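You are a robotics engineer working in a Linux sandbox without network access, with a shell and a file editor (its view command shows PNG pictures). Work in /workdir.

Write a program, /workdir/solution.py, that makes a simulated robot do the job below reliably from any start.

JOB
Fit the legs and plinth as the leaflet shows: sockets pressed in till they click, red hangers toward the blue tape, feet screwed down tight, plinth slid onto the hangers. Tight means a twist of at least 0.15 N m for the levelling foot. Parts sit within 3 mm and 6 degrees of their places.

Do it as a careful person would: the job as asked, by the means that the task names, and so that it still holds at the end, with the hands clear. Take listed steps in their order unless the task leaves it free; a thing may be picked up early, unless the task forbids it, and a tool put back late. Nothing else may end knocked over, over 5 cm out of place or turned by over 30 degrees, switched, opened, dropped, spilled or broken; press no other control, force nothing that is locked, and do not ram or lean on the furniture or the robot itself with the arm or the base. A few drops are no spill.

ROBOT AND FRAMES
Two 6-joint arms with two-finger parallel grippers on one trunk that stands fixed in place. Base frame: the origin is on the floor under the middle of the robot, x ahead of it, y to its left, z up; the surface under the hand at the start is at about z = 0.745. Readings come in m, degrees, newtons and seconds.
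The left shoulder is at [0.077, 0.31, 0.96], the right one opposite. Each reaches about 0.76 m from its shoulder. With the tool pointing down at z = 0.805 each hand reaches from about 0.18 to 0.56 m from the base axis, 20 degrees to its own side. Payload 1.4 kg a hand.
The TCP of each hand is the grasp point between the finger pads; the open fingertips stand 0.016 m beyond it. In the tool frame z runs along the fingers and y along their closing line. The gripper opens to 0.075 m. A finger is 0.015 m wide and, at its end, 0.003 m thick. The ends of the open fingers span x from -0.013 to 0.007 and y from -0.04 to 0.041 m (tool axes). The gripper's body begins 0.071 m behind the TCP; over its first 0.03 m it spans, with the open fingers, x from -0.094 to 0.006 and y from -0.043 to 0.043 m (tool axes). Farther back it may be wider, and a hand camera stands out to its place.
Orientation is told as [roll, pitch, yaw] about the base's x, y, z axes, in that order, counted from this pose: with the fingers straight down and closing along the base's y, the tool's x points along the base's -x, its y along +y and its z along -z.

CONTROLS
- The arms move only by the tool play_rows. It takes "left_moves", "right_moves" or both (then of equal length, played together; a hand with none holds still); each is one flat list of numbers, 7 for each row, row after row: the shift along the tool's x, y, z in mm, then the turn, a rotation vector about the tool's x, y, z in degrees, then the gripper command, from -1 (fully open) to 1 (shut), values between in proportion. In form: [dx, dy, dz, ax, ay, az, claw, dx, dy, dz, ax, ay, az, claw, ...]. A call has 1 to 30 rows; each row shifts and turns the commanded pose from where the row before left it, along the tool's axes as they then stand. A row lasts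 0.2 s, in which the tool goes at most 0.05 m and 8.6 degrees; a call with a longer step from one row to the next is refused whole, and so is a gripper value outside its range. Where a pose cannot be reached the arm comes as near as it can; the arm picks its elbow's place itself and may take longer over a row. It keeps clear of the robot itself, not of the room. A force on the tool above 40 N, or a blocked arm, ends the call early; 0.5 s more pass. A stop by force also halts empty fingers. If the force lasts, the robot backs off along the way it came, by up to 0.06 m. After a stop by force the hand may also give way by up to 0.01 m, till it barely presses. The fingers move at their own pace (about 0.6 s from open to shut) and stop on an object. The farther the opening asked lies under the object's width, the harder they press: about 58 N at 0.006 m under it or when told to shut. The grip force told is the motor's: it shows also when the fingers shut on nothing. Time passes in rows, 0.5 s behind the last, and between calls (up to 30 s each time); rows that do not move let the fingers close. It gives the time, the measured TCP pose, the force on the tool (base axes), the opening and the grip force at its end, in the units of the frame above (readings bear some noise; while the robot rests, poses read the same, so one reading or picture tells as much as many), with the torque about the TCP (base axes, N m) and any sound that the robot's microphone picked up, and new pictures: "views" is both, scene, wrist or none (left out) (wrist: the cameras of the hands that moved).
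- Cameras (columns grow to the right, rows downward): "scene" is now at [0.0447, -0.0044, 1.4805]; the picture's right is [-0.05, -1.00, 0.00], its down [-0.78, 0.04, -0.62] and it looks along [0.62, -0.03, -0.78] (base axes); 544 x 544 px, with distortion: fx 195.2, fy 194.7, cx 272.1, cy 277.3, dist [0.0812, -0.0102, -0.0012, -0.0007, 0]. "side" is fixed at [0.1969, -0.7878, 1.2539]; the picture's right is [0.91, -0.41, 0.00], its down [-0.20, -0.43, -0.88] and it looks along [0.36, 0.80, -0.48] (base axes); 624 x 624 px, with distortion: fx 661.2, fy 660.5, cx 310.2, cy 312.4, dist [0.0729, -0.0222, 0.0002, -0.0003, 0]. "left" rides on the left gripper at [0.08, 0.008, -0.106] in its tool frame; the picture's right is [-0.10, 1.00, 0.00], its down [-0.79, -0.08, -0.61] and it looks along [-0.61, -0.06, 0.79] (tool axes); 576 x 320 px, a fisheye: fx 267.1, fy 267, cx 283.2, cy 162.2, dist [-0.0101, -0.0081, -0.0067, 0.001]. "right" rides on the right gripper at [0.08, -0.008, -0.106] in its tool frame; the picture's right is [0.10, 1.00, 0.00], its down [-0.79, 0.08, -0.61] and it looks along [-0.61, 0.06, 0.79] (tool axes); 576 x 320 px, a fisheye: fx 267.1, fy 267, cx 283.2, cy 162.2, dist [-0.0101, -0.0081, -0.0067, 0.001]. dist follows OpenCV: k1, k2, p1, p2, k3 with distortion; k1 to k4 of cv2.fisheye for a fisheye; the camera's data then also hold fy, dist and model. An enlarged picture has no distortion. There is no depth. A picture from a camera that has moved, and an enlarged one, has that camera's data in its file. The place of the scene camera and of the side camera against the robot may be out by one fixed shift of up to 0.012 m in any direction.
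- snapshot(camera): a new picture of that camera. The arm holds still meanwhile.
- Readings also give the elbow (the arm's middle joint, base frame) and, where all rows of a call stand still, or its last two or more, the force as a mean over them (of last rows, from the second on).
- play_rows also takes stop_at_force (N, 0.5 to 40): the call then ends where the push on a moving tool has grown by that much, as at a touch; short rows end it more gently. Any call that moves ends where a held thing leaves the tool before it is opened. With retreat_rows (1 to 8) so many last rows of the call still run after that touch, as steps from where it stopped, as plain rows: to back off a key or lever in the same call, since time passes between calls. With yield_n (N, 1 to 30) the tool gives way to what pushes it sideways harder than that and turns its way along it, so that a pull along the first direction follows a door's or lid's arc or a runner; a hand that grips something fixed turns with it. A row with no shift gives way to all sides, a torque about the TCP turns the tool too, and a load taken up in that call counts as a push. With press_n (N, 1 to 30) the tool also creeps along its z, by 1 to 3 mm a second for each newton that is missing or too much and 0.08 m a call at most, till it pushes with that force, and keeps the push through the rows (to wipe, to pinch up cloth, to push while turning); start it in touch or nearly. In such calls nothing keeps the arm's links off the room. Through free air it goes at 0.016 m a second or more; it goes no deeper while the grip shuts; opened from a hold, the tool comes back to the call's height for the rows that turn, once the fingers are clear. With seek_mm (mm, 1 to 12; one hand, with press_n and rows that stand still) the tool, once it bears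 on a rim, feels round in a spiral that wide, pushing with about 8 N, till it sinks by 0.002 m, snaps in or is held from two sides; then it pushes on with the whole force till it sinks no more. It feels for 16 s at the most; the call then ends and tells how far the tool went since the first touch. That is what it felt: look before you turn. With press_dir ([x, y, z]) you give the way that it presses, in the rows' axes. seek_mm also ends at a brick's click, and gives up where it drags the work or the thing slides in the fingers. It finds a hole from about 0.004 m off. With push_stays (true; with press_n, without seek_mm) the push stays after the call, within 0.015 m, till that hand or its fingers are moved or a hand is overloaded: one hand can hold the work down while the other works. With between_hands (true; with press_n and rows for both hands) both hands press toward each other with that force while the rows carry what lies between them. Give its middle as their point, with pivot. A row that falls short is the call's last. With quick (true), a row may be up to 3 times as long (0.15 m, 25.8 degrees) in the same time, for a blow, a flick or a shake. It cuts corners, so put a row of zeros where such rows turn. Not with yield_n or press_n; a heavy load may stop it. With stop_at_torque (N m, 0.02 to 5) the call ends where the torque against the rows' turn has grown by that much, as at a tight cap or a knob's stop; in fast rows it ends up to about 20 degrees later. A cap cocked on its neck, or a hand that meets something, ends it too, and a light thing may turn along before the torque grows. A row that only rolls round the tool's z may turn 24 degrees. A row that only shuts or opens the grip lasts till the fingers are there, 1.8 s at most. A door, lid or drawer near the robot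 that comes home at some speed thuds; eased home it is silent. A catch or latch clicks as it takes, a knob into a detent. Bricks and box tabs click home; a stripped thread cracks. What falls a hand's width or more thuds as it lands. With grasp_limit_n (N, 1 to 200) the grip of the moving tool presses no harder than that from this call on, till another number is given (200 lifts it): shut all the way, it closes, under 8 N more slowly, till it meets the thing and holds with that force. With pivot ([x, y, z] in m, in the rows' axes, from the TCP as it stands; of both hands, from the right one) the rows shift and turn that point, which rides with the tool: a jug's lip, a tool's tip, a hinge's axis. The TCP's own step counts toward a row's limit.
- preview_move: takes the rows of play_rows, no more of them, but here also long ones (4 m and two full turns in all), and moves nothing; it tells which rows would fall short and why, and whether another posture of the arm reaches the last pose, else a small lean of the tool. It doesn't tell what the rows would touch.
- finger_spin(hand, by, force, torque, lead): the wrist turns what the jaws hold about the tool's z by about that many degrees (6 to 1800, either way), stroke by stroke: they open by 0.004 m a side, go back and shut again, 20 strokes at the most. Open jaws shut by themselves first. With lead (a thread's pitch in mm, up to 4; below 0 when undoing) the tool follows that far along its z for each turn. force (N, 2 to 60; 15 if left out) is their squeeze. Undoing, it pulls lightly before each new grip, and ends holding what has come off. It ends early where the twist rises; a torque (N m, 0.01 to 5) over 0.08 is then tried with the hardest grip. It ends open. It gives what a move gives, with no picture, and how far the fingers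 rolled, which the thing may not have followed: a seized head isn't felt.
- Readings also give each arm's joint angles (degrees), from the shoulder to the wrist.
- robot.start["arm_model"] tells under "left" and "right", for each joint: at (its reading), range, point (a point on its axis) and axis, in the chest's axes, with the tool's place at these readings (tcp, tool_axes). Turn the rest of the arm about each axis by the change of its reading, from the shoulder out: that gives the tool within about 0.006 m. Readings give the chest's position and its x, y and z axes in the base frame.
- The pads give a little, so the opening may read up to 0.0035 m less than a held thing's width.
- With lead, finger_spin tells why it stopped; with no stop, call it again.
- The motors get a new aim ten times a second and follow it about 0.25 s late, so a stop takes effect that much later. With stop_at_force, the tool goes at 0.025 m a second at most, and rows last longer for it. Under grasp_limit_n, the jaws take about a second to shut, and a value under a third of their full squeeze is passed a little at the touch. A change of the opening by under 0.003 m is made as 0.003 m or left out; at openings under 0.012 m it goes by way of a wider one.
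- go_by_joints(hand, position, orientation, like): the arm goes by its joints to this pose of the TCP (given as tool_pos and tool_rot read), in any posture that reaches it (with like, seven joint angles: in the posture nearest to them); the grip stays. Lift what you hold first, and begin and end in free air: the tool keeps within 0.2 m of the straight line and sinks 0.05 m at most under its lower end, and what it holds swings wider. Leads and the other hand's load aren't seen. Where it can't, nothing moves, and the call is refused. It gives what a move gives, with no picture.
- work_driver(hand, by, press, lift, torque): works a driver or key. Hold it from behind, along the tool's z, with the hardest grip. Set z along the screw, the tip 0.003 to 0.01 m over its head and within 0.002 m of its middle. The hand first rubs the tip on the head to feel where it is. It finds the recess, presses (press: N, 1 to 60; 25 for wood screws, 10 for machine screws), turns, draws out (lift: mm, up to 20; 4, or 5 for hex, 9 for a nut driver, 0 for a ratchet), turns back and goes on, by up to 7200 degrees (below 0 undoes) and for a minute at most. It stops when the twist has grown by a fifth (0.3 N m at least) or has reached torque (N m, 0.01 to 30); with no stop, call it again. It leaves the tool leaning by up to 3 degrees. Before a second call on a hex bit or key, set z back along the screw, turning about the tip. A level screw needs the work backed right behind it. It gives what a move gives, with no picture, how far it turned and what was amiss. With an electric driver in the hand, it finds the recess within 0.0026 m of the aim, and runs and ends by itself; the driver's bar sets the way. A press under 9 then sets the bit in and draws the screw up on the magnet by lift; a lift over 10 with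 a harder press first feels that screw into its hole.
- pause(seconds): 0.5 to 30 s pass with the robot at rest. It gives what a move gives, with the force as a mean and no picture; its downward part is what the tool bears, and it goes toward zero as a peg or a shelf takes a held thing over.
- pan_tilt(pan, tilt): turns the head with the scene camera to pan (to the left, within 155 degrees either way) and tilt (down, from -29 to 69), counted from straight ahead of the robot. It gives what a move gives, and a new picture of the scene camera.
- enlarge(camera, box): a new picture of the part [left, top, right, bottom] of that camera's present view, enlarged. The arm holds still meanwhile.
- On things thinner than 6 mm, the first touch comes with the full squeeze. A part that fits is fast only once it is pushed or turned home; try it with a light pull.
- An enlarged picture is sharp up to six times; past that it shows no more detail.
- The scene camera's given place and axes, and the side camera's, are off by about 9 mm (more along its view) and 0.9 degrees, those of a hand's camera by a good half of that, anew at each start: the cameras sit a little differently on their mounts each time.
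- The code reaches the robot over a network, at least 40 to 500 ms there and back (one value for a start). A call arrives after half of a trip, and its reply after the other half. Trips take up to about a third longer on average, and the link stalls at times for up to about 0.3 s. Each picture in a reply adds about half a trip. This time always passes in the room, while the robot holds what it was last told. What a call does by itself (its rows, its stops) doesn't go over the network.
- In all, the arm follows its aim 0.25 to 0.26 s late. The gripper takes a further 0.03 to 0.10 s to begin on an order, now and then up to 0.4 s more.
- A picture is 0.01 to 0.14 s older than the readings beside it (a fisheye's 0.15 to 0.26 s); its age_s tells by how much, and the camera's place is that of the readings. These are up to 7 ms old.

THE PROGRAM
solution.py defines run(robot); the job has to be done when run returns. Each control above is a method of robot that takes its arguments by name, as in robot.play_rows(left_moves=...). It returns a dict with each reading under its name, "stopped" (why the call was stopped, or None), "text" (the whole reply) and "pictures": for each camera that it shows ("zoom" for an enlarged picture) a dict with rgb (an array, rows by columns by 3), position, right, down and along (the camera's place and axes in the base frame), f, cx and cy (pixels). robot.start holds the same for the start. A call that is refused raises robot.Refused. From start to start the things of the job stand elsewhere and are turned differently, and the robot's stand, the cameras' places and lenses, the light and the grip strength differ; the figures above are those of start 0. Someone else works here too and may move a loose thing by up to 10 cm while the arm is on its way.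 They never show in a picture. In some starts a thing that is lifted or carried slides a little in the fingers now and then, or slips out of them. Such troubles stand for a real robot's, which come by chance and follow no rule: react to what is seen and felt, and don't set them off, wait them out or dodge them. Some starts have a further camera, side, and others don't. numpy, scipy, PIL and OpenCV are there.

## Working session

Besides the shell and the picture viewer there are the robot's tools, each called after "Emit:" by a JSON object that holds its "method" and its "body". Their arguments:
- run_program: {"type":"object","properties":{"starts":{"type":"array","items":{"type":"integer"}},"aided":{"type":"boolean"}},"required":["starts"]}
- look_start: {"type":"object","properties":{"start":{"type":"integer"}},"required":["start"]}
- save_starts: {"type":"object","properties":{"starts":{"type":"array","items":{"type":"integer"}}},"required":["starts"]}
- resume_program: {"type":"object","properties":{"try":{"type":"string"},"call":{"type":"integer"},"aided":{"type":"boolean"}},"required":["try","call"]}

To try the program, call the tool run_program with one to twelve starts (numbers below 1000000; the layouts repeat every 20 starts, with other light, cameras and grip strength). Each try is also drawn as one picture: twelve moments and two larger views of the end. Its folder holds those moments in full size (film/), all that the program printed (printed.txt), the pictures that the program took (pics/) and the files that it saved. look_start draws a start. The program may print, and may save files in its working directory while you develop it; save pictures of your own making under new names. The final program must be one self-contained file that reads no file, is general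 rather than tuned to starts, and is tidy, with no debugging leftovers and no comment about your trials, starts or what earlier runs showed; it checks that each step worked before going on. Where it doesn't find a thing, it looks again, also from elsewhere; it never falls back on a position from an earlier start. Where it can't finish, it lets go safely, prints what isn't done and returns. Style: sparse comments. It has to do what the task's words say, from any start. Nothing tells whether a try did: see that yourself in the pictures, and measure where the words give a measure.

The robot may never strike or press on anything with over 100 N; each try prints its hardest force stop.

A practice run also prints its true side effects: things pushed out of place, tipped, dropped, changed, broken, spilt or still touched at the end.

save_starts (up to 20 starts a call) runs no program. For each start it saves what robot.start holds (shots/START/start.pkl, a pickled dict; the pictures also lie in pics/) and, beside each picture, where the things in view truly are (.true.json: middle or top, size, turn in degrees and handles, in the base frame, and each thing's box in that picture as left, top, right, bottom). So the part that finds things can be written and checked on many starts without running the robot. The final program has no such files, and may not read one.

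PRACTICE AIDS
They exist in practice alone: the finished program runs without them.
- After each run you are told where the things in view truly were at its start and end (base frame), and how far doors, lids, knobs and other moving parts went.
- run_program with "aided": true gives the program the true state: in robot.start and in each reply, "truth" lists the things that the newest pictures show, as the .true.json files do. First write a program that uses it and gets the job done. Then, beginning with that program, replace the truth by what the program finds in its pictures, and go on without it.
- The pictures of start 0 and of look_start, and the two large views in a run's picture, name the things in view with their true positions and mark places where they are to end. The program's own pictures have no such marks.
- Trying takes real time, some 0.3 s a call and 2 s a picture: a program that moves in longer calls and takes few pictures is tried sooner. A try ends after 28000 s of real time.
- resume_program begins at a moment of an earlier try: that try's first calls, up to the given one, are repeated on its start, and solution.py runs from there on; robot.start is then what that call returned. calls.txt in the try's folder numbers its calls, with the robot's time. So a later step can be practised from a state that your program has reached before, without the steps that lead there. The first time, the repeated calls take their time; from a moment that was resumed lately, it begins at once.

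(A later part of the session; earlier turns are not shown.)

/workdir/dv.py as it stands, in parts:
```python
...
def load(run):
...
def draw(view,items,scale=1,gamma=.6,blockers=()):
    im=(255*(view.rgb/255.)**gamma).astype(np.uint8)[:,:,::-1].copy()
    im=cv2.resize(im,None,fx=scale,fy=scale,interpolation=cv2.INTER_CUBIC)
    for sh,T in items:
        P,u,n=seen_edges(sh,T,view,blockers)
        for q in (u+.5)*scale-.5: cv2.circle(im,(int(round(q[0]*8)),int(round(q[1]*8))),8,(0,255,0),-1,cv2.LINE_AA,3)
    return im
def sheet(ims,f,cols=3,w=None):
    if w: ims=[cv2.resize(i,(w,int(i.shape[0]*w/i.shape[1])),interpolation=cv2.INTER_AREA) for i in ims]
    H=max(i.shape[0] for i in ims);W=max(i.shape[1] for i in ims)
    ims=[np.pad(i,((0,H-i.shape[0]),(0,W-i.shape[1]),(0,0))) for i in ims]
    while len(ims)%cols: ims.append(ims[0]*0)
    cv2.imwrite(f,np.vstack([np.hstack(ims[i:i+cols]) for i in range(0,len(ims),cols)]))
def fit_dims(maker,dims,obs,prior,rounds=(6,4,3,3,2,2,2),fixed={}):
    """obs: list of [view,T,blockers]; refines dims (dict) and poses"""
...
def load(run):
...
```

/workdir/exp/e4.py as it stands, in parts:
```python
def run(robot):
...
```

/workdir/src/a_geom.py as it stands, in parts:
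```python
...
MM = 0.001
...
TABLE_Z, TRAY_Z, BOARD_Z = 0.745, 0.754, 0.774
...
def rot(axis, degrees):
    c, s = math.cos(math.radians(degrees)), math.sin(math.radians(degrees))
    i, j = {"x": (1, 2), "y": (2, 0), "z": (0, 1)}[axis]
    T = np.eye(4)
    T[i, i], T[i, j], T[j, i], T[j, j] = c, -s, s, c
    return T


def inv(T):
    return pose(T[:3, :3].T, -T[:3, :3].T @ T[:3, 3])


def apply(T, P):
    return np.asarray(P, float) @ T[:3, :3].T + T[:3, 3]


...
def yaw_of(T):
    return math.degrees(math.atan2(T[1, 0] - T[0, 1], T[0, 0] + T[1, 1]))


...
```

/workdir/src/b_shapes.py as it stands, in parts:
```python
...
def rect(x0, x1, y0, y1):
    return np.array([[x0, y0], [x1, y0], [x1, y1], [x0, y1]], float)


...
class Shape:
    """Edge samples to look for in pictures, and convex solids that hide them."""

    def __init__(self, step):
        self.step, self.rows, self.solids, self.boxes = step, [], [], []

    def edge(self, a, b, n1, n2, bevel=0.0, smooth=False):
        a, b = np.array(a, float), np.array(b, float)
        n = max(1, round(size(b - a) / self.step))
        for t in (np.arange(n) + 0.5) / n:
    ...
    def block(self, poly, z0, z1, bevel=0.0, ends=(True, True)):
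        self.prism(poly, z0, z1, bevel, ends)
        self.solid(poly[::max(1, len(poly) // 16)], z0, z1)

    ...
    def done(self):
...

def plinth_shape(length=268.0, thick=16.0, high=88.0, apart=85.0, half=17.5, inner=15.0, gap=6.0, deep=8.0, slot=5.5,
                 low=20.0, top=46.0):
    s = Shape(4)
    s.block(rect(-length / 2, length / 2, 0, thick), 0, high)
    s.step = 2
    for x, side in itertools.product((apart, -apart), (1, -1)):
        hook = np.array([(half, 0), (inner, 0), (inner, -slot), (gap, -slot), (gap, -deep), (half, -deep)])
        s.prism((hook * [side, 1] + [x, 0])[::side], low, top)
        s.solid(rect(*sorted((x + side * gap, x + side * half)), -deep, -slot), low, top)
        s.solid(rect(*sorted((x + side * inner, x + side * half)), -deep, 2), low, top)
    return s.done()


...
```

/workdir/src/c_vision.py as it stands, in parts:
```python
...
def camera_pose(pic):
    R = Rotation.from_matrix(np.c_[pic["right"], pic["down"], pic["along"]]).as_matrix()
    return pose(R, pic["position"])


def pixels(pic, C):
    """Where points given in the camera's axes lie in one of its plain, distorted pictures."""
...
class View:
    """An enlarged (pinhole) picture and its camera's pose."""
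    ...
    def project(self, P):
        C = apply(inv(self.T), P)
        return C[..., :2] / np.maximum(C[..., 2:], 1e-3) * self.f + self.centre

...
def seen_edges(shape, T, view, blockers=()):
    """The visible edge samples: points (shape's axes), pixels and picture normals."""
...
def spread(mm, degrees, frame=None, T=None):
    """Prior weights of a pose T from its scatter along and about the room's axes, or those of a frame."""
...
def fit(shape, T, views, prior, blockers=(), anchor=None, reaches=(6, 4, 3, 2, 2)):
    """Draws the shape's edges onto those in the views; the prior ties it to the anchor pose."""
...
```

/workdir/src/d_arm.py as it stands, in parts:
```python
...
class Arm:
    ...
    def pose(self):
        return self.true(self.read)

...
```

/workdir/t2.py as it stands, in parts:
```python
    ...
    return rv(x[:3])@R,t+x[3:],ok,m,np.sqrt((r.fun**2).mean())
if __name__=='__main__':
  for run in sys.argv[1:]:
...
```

View /tmp/a.png

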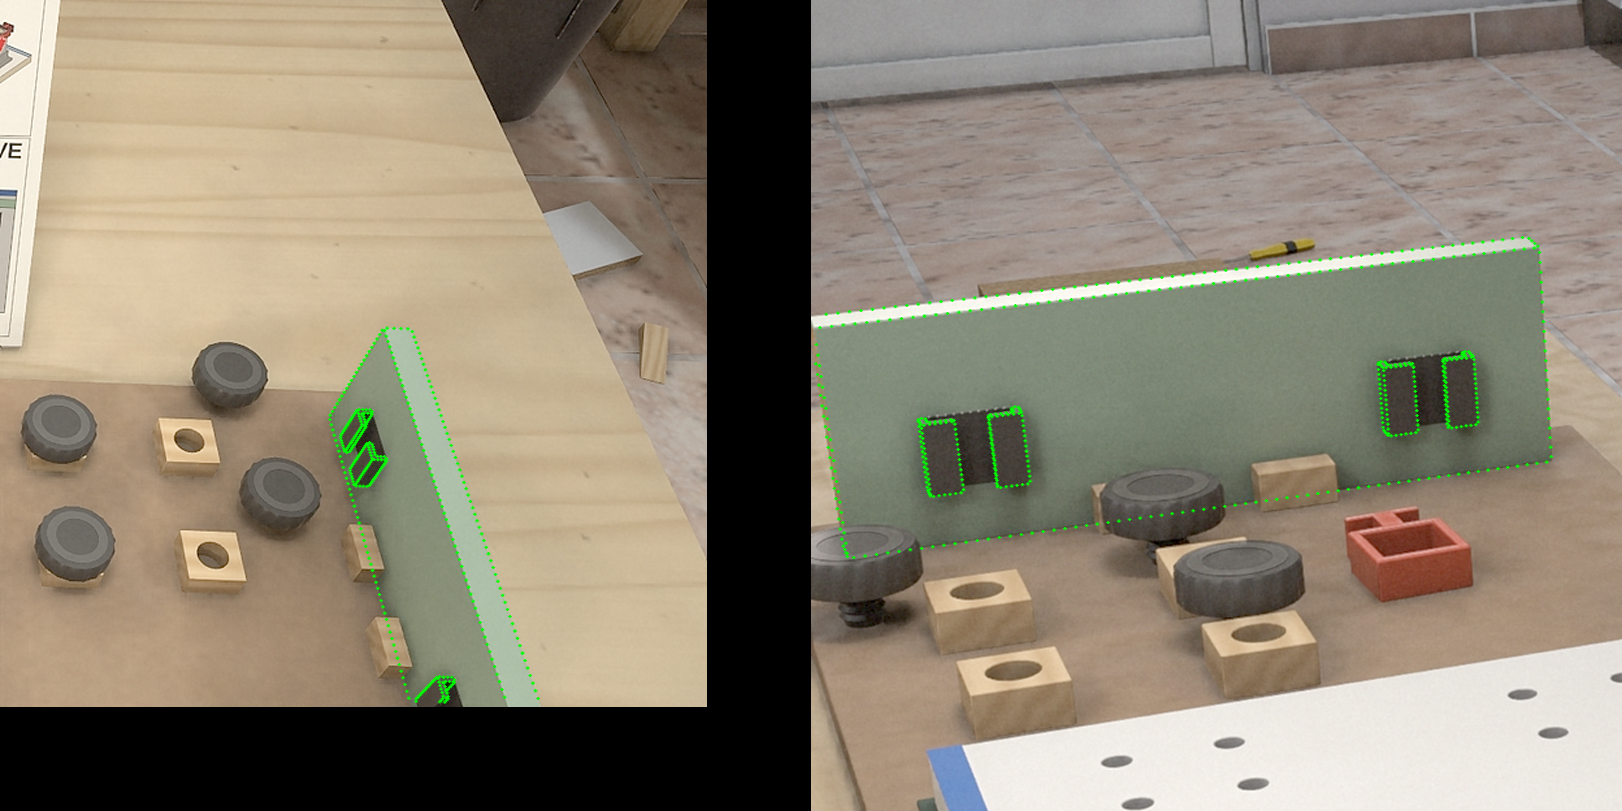

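```bash
cd /workdir; sed -i 's/half=17.5, inner=15.0, gap=6.0, deep=8.0, slot=5.5,/half=17.75, inner=15.25, gap=6.1, deep=8.3, slot=5.8,/; s/low=20.0, top=46.0/low=22.3, top=50.0/' src/b_shapes.py; cat exp/e4.py; cat > t17.py <<'E'
from dv import *
def mosaic(run,z=TRAY_Z,res=1.5*MM):
    r=load(run);X,Y=np.meshgrid(np.arange(.95,.12,-res),np.arange(.72,-.72,-res),indexing='ij');P=np.stack([X,Y,0*X+z],-1)
    out=np.zeros(X.shape+(3,),np.float32);best=np.full(X.shape,-1.)
    for x in r[1:]:
        if x.get('tag')!='tile':continue
        p=x['pictures']['zoom'];v=View(p,camera_pose(p));u=v.project(P);m=np.minimum(u,v.limit-u).min(-1)
        im=cv2.remap(cv2.GaussianBlur(v.rgb,(0,0),.7),u[...,0].astype('f'),u[...,1].astype('f'),1);k=(m>best)&(m>0);out[k]=im[k];best=np.maximum(best,m)
    im=out[:,:,::-1].astype(np.uint8).copy();cv2.putText(im,str(int(run[-2:])%20),(10,40),0,1.4,(0,255,255),3);return im
if __name__=='__main__':
    runs=sorted(os.path.basename(f) for f in glob.glob('runs/00[67]_*'))
    sheet([mosaic(runs[int(i)]) for i in sys.argv[1:]],'/tmp/a.png',2)
E
python3 t17.py 1 4 5 11 15 16
```

```text
def run(robot):
    b=Bot(robot)
    b.go('left',[.1,.53,.98],ori(80));b.go('right',[.1,-.53,.98],ori(-80))
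    r=robot.snapshot(camera='scene');b.keep(r,'scene');sc=r['pictures']['scene']
    c=np.array([t for t in r['truth'] if 'floor' in t['name']][0]['centre'])
    u=proj(sc,[[c[0]+a,c[1]+d,z] for a in(-.28,.27) for d in(-.6,.6) for z in(.745,.85)])
    lo,hi=u.min(0),u.max(0);w=sc['f']*.5
    n=np.ceil((hi-lo)/(w*.95)).astype(int)
    for j in range(n[1]):
        for i in range(n[0]):
            m=lo+(hi-lo)*(np.array([i,j])+.5)/n;m=np.clip(m,w/2,544-w/2)
            b.zoom('scene',[*(m-w/2),*(m+w/2)],'tile')
    b.save()
```

View /tmp/a.png

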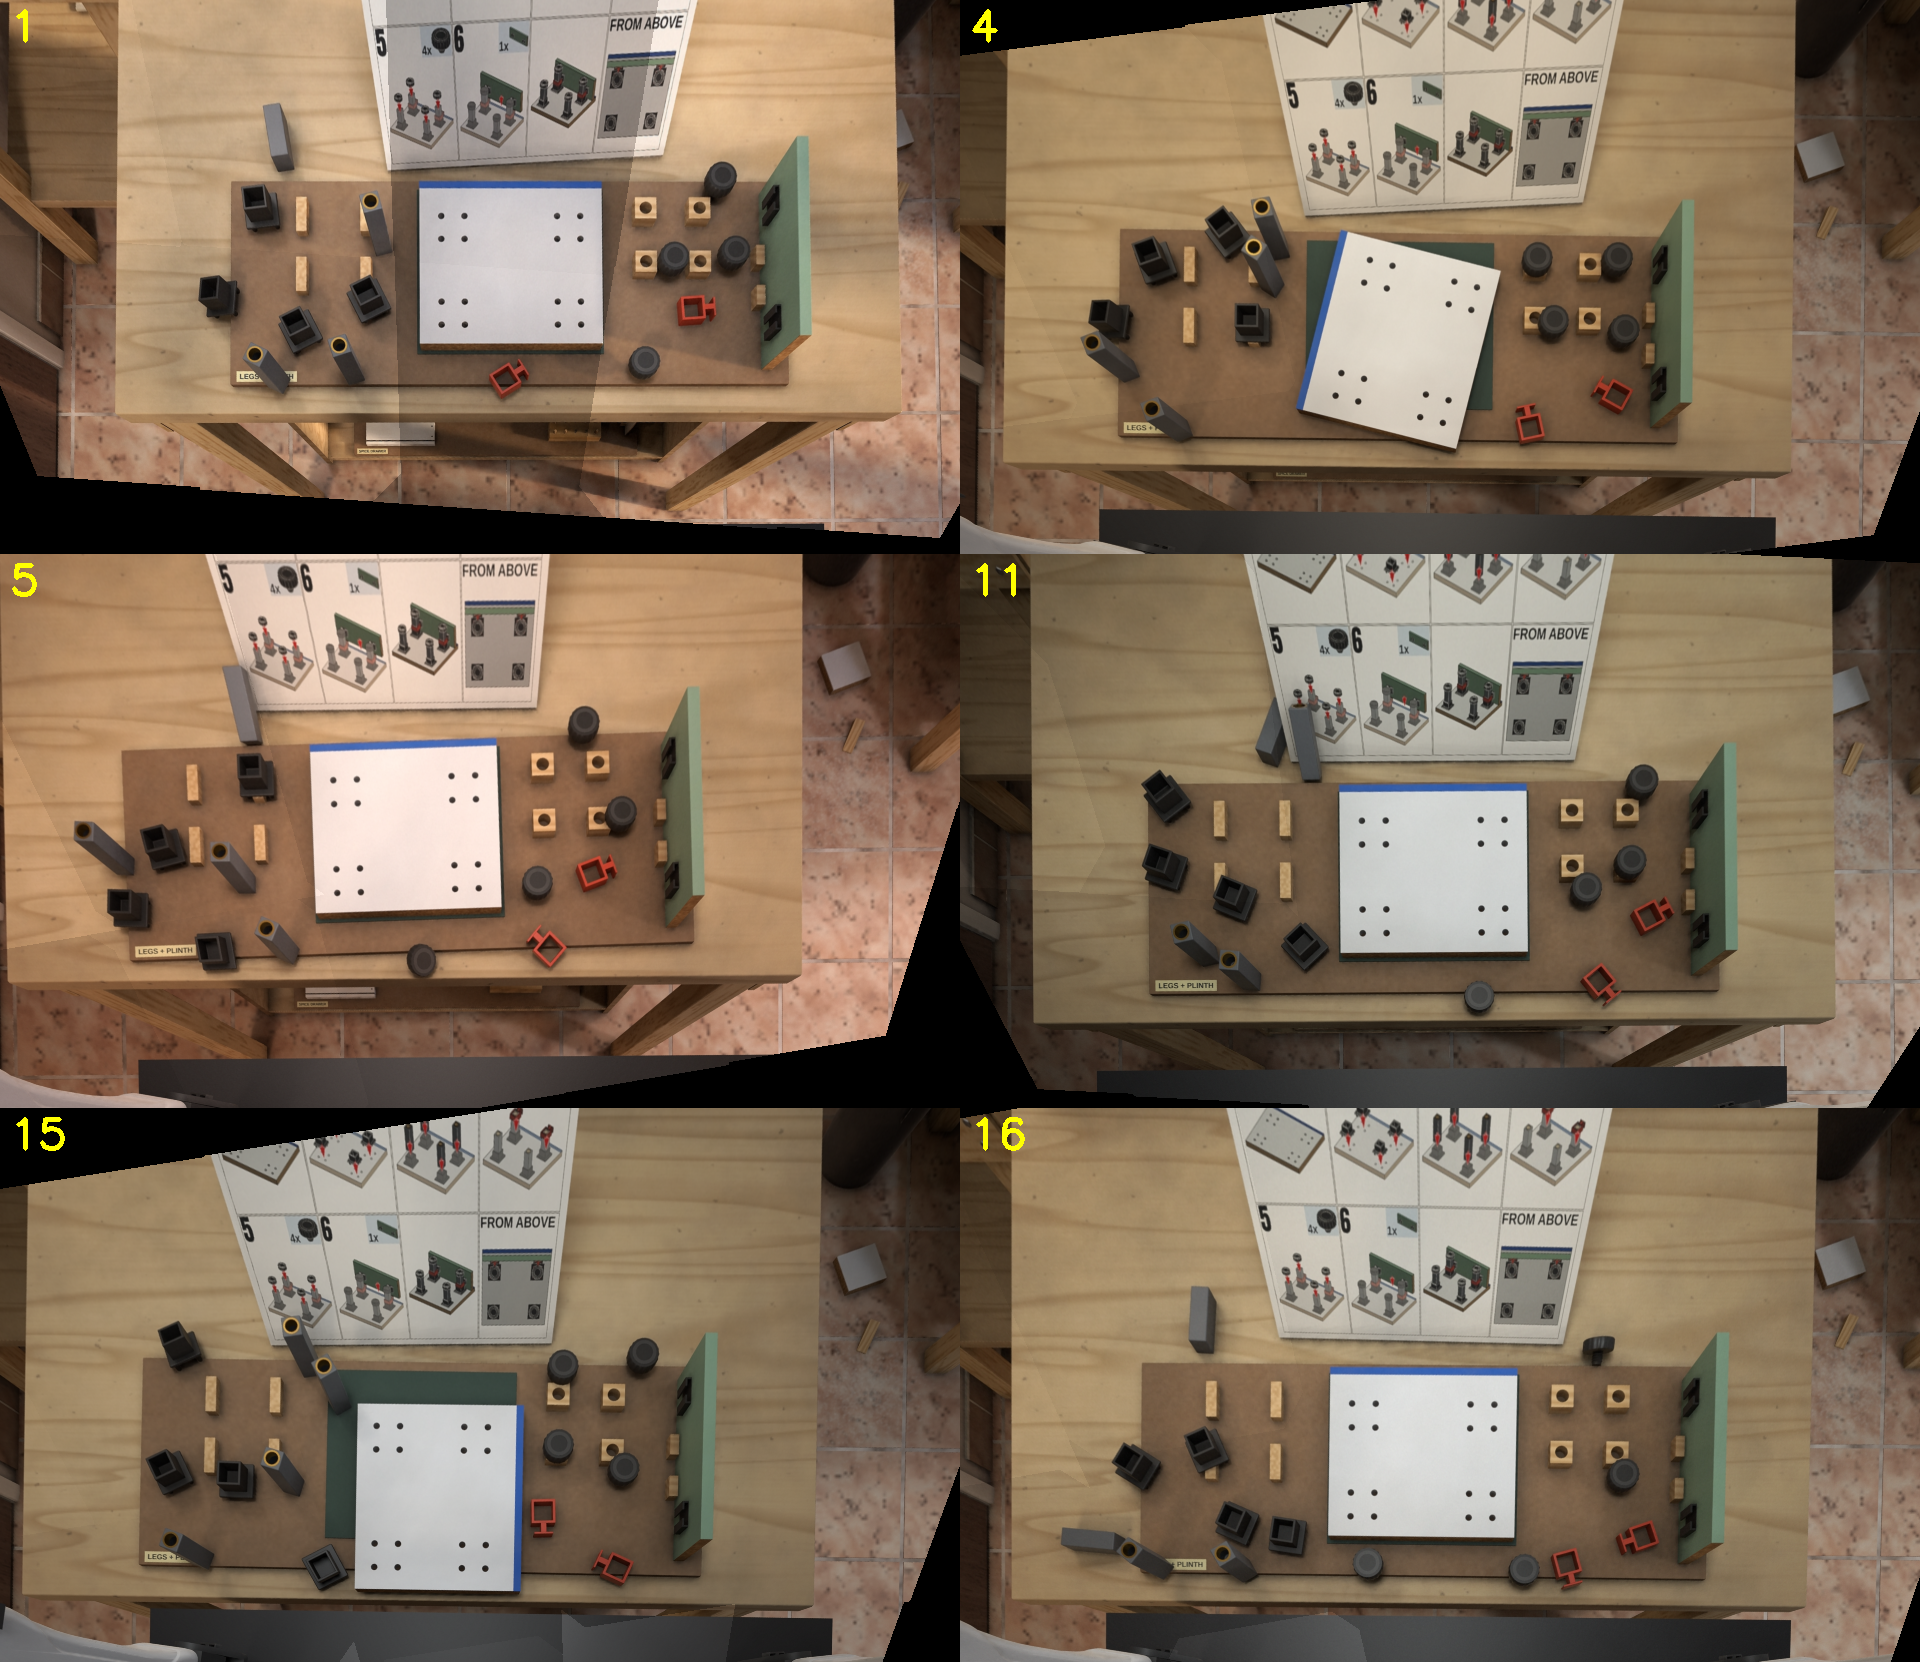

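```bash
cd /workdir; python3 - <<'E'
s=open('src/b_shapes.py').read()
s+='''

def tray_shape(deep=304.0, wide=835.0, bar_x=(8.0, 92.0), bar_y=(212.0, 306.0), bar=(24.0, 7.0, 12.0),
               nest_x=(24.0, 103.0), nest_y=(-200.0, -280.0), nest=(15.0, 14.0), stay_x=(-28.0, 33.0), stay_y=(-368.0, -397.0), stay=(13.0, 5.0, 14.0)):
    s = Shape(6)
    s.block(rect(-deep / 2, deep / 2, -wide / 2, wide / 2), -9, 0, 0, (False, True))
    for xs, ys, (dx, dy, high) in ((bar_x, bar_y, bar), (nest_x, nest_y, (nest[0], *nest)), (stay_x, stay_y, stay)):
        for x, y in itertools.product(xs, ys):
            s.block(rect(x - dx, x + dx, y - dy, y + dy), 0, high, 0, (False, True))
    return s.done()


def leaflet_shape(wide=420.0, high=297.0):
    """Its origin is the middle of its lower edge, and x runs up the sheet."""
    s = Shape(8)
    s.block(rect(0, high, -wide / 2, wide / 2), -4, 0, 0, (False, True))
    return s.done()
'''
open('src/b_shapes.py','w').write(s)
E
cat > t18.py <<'E'
from dv import *
def tiles(run):
    r=load(run);return r[0]['truth'],[View(p,camera_pose(p)) for p in (x['pictures']['zoom'] for x in r[1:] if x.get('tag')=='tile')]
def mk(**k):
    return tray_shape(k['deep'],k['wide'],(k['bx0'],k['bx1']),(k['by0'],k['by1']),(k['b0'],k['b1'],k['b2']),(k['nx0'],k['nx1']),(k['ny0'],k['ny1']),(k['n0'],k['n1']),(k['sx0'],k['sx1']),(k['sy0'],k['sy0']-28),(k['s0'],k['s1'],k['s2']))
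d=dict(deep=304,wide=835,bx0=8,bx1=92,by0=212,by1=306,b0=24,b1=7,b2=12,nx0=24,nx1=103,ny0=-200,ny1=-280,n0=15,n1=14,sx0=-28,sx1=33,sy0=-368,s0=13,s1=5,s2=14)
if __name__=='__main__':
    obs=[];sh=mk(**d)
    for run in['006_start21','006_start31','007_start36']:
        tr,vs=tiles(run);b=[t for t in tr if 'floor' in t['name']][0];T=pose(rot('z',b['yaw']+90),[b['centre'][0]-.03,b['centre'][1],TRAY_Z])
        f=fit(sh,T,vs,spread(20,2),reaches=(40,30,20,12,8,6,4));print(f.support,f.T[:3,3]-b['centre'],yaw_of(f.T))
        obs+=[[v,f.T,()] for v in vs if len(seen_edges(sh,f.T,v)[0])>120]
    d=fit_dims(mk,d,obs,spread(.2,.02),rounds=(12,9,7,5,4,3,3,2));sh=mk(**d)
    sheet([draw(v,[(sh,T)],1) for v,T,_ in obs[:6]],'/tmp/a.png',3)
E
python3 t18.py
```

```text
0.6518967151641846 [-0.0395 -0.0029 -0.0098] -0.007711048809635909
0.6331712603569031 [-0.025   0.0003  0.0075] 0.3499576391420291
0.5034772157669067 [-0.0152 -0.0044 -0.0068] -0.6893997305567828
{'deep': 304.1, 'wide': 834.36, 'bx0': 6.67, 'bx1': 92.0, 'by0': 212.22, 'by1': 306.81, 'b0': 23.88, 'b1': 7.78, 'b2': 12.09, 'nx0': 22.41, 'nx1': 101.03, 'ny0': -200.19, 'ny1': -279.63, 'n0': 15.73, 'n1': 13.44, 'sx0': -27.53, 'sx1': 31.75, 'sy0': -368.33, 's0': 14.54, 's1': 6.18, 's2': 13.89} sd [0.1139 0.233  0.5494 0.6653 0.2607 0.3712 0.1183 0.0497 0.846  0.6229 0.7096 0.3018 0.4148 0.0613 0.9014 0.6772 0.7667 0.6053 0.1565 0.1081 1.0866] support [0.85 0.87 0.69 0.86 0.89 0.71 0.79 0.92 0.59 0.54 0.63 0.69 0.39]
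```

View /tmp/a.png

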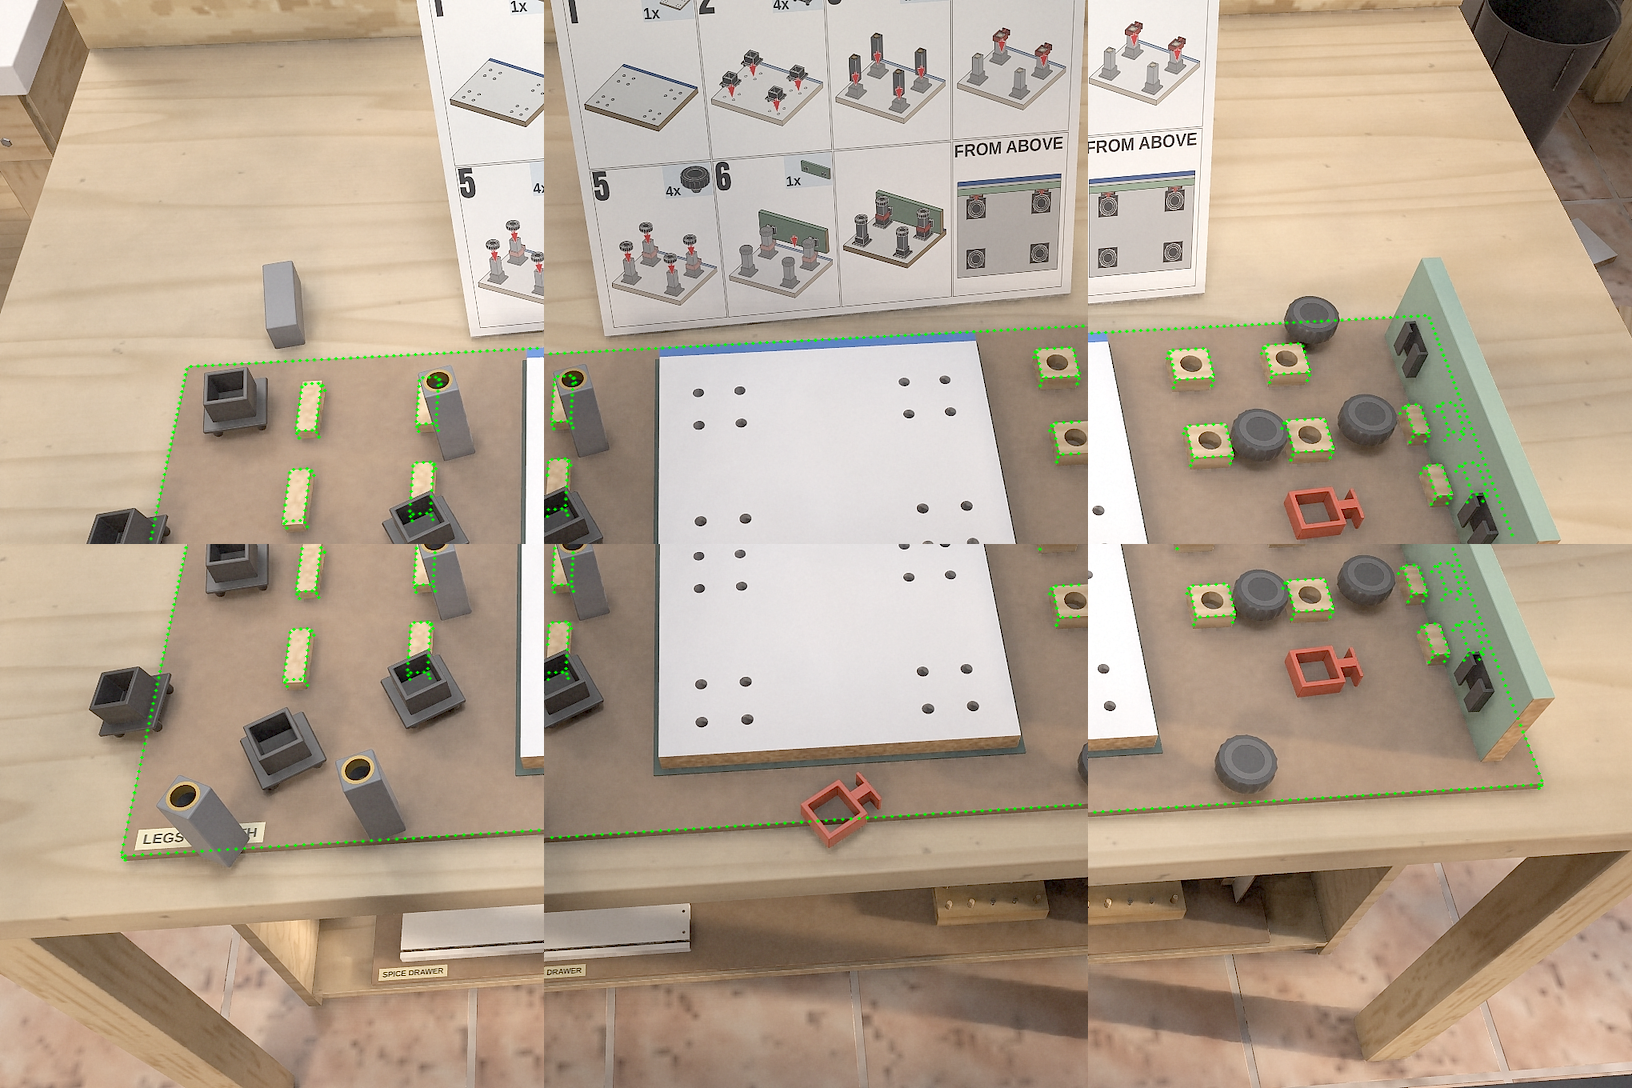

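```bash
cd /workdir; cat > t19.py <<'E'
from dv import *
# leaflet dims from start pictures (scene + side), rough
import json
for s in(0,):
    st=pickle.load(open(f'shots/{s}/start.pkl','rb'));P=st['pictures']
    ims=[]
    for c in('scene','side'):
        im=P[c]['rgb'][:,:,::-1];ims.append(cv2.resize(im[130:290,190:350] if c=='scene' else im[90:410,304:624],(640,640),interpolation=cv2.INTER_CUBIC))
    sheet(ims,'/tmp/a.png',2)
    print({k:v for k,v in P['scene'].items() if k!='rgb'})
E
python3 t19.py
```

```text
{'position': array([ 0.0447, -0.0044,  1.4805]), 'right': array([-0.0488, -0.9988,  0.    ]), 'down': array([-0.7834,  0.0383, -0.6204]), 'along': array([ 0.6197, -0.0303, -0.7843]), 'f': 195.2, 'cx': 272.1, 'cy': 277.3, 'fy': 194.7, 'dist': array([ 0.0812, -0.0102, -0.0012, -0.0007,  0.    ]), 'model': 'radial', 'age_s': 0.047}
```

View /tmp/a.png

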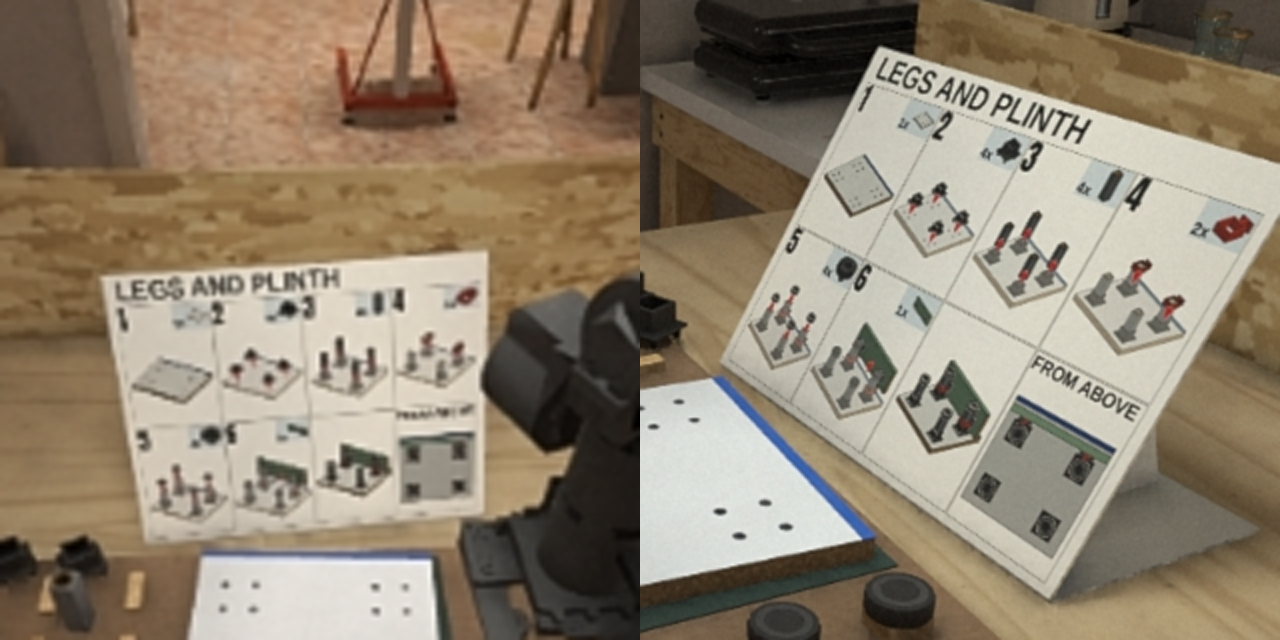

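```bash
cd /workdir; cat > t19.py <<'E'
from dv import *
st=pickle.load(open('shots/0/start.pkl','rb'));P=st['pictures']
sc=np.array([(103,276),(487,251),(144,543),(482,517)])/4+[190,130]-.375;sd=np.array([(240,46),(82,360),(412,597)])/2+[304,90]-.25
def res(x):
    T=pose(None,[x[0],x[1],x[2]])@rot('z',x[3])@rot('y',-x[4]);w,h=x[5],x[6]
    C=apply(T,[[h,w/2,0],[h,-w/2,0],[0,w/2,0],[0,-w/2,0]])
    return np.r_[(pixels(P['scene'],apply(inv(camera_pose(P['scene'])),C))-sc).ravel()*2,(pixels(P['side'],apply(inv(camera_pose(P['side'])),C[[0,2,3]]+x[7:]))-sd).ravel(),x[7:]/.01]
r=least_squares(res,[.68,0,.745,0,55,.42,.3,0,0,0]);print(r.x,r.fun)
E
python3 t19.py
```

```text
[ 0.7212 -0.02    0.7515  3.8852 60.2625  0.4273  0.3058  0.0017  0.0021 -0.0064] [-0.7501 -0.0425  0.3328  0.7868  0.6739  0.3015 -0.2308 -1.0961  0.4375 -0.3222 -0.1807  0.1    -0.2157  0.1233  0.1727  0.2121 -0.6386]
```

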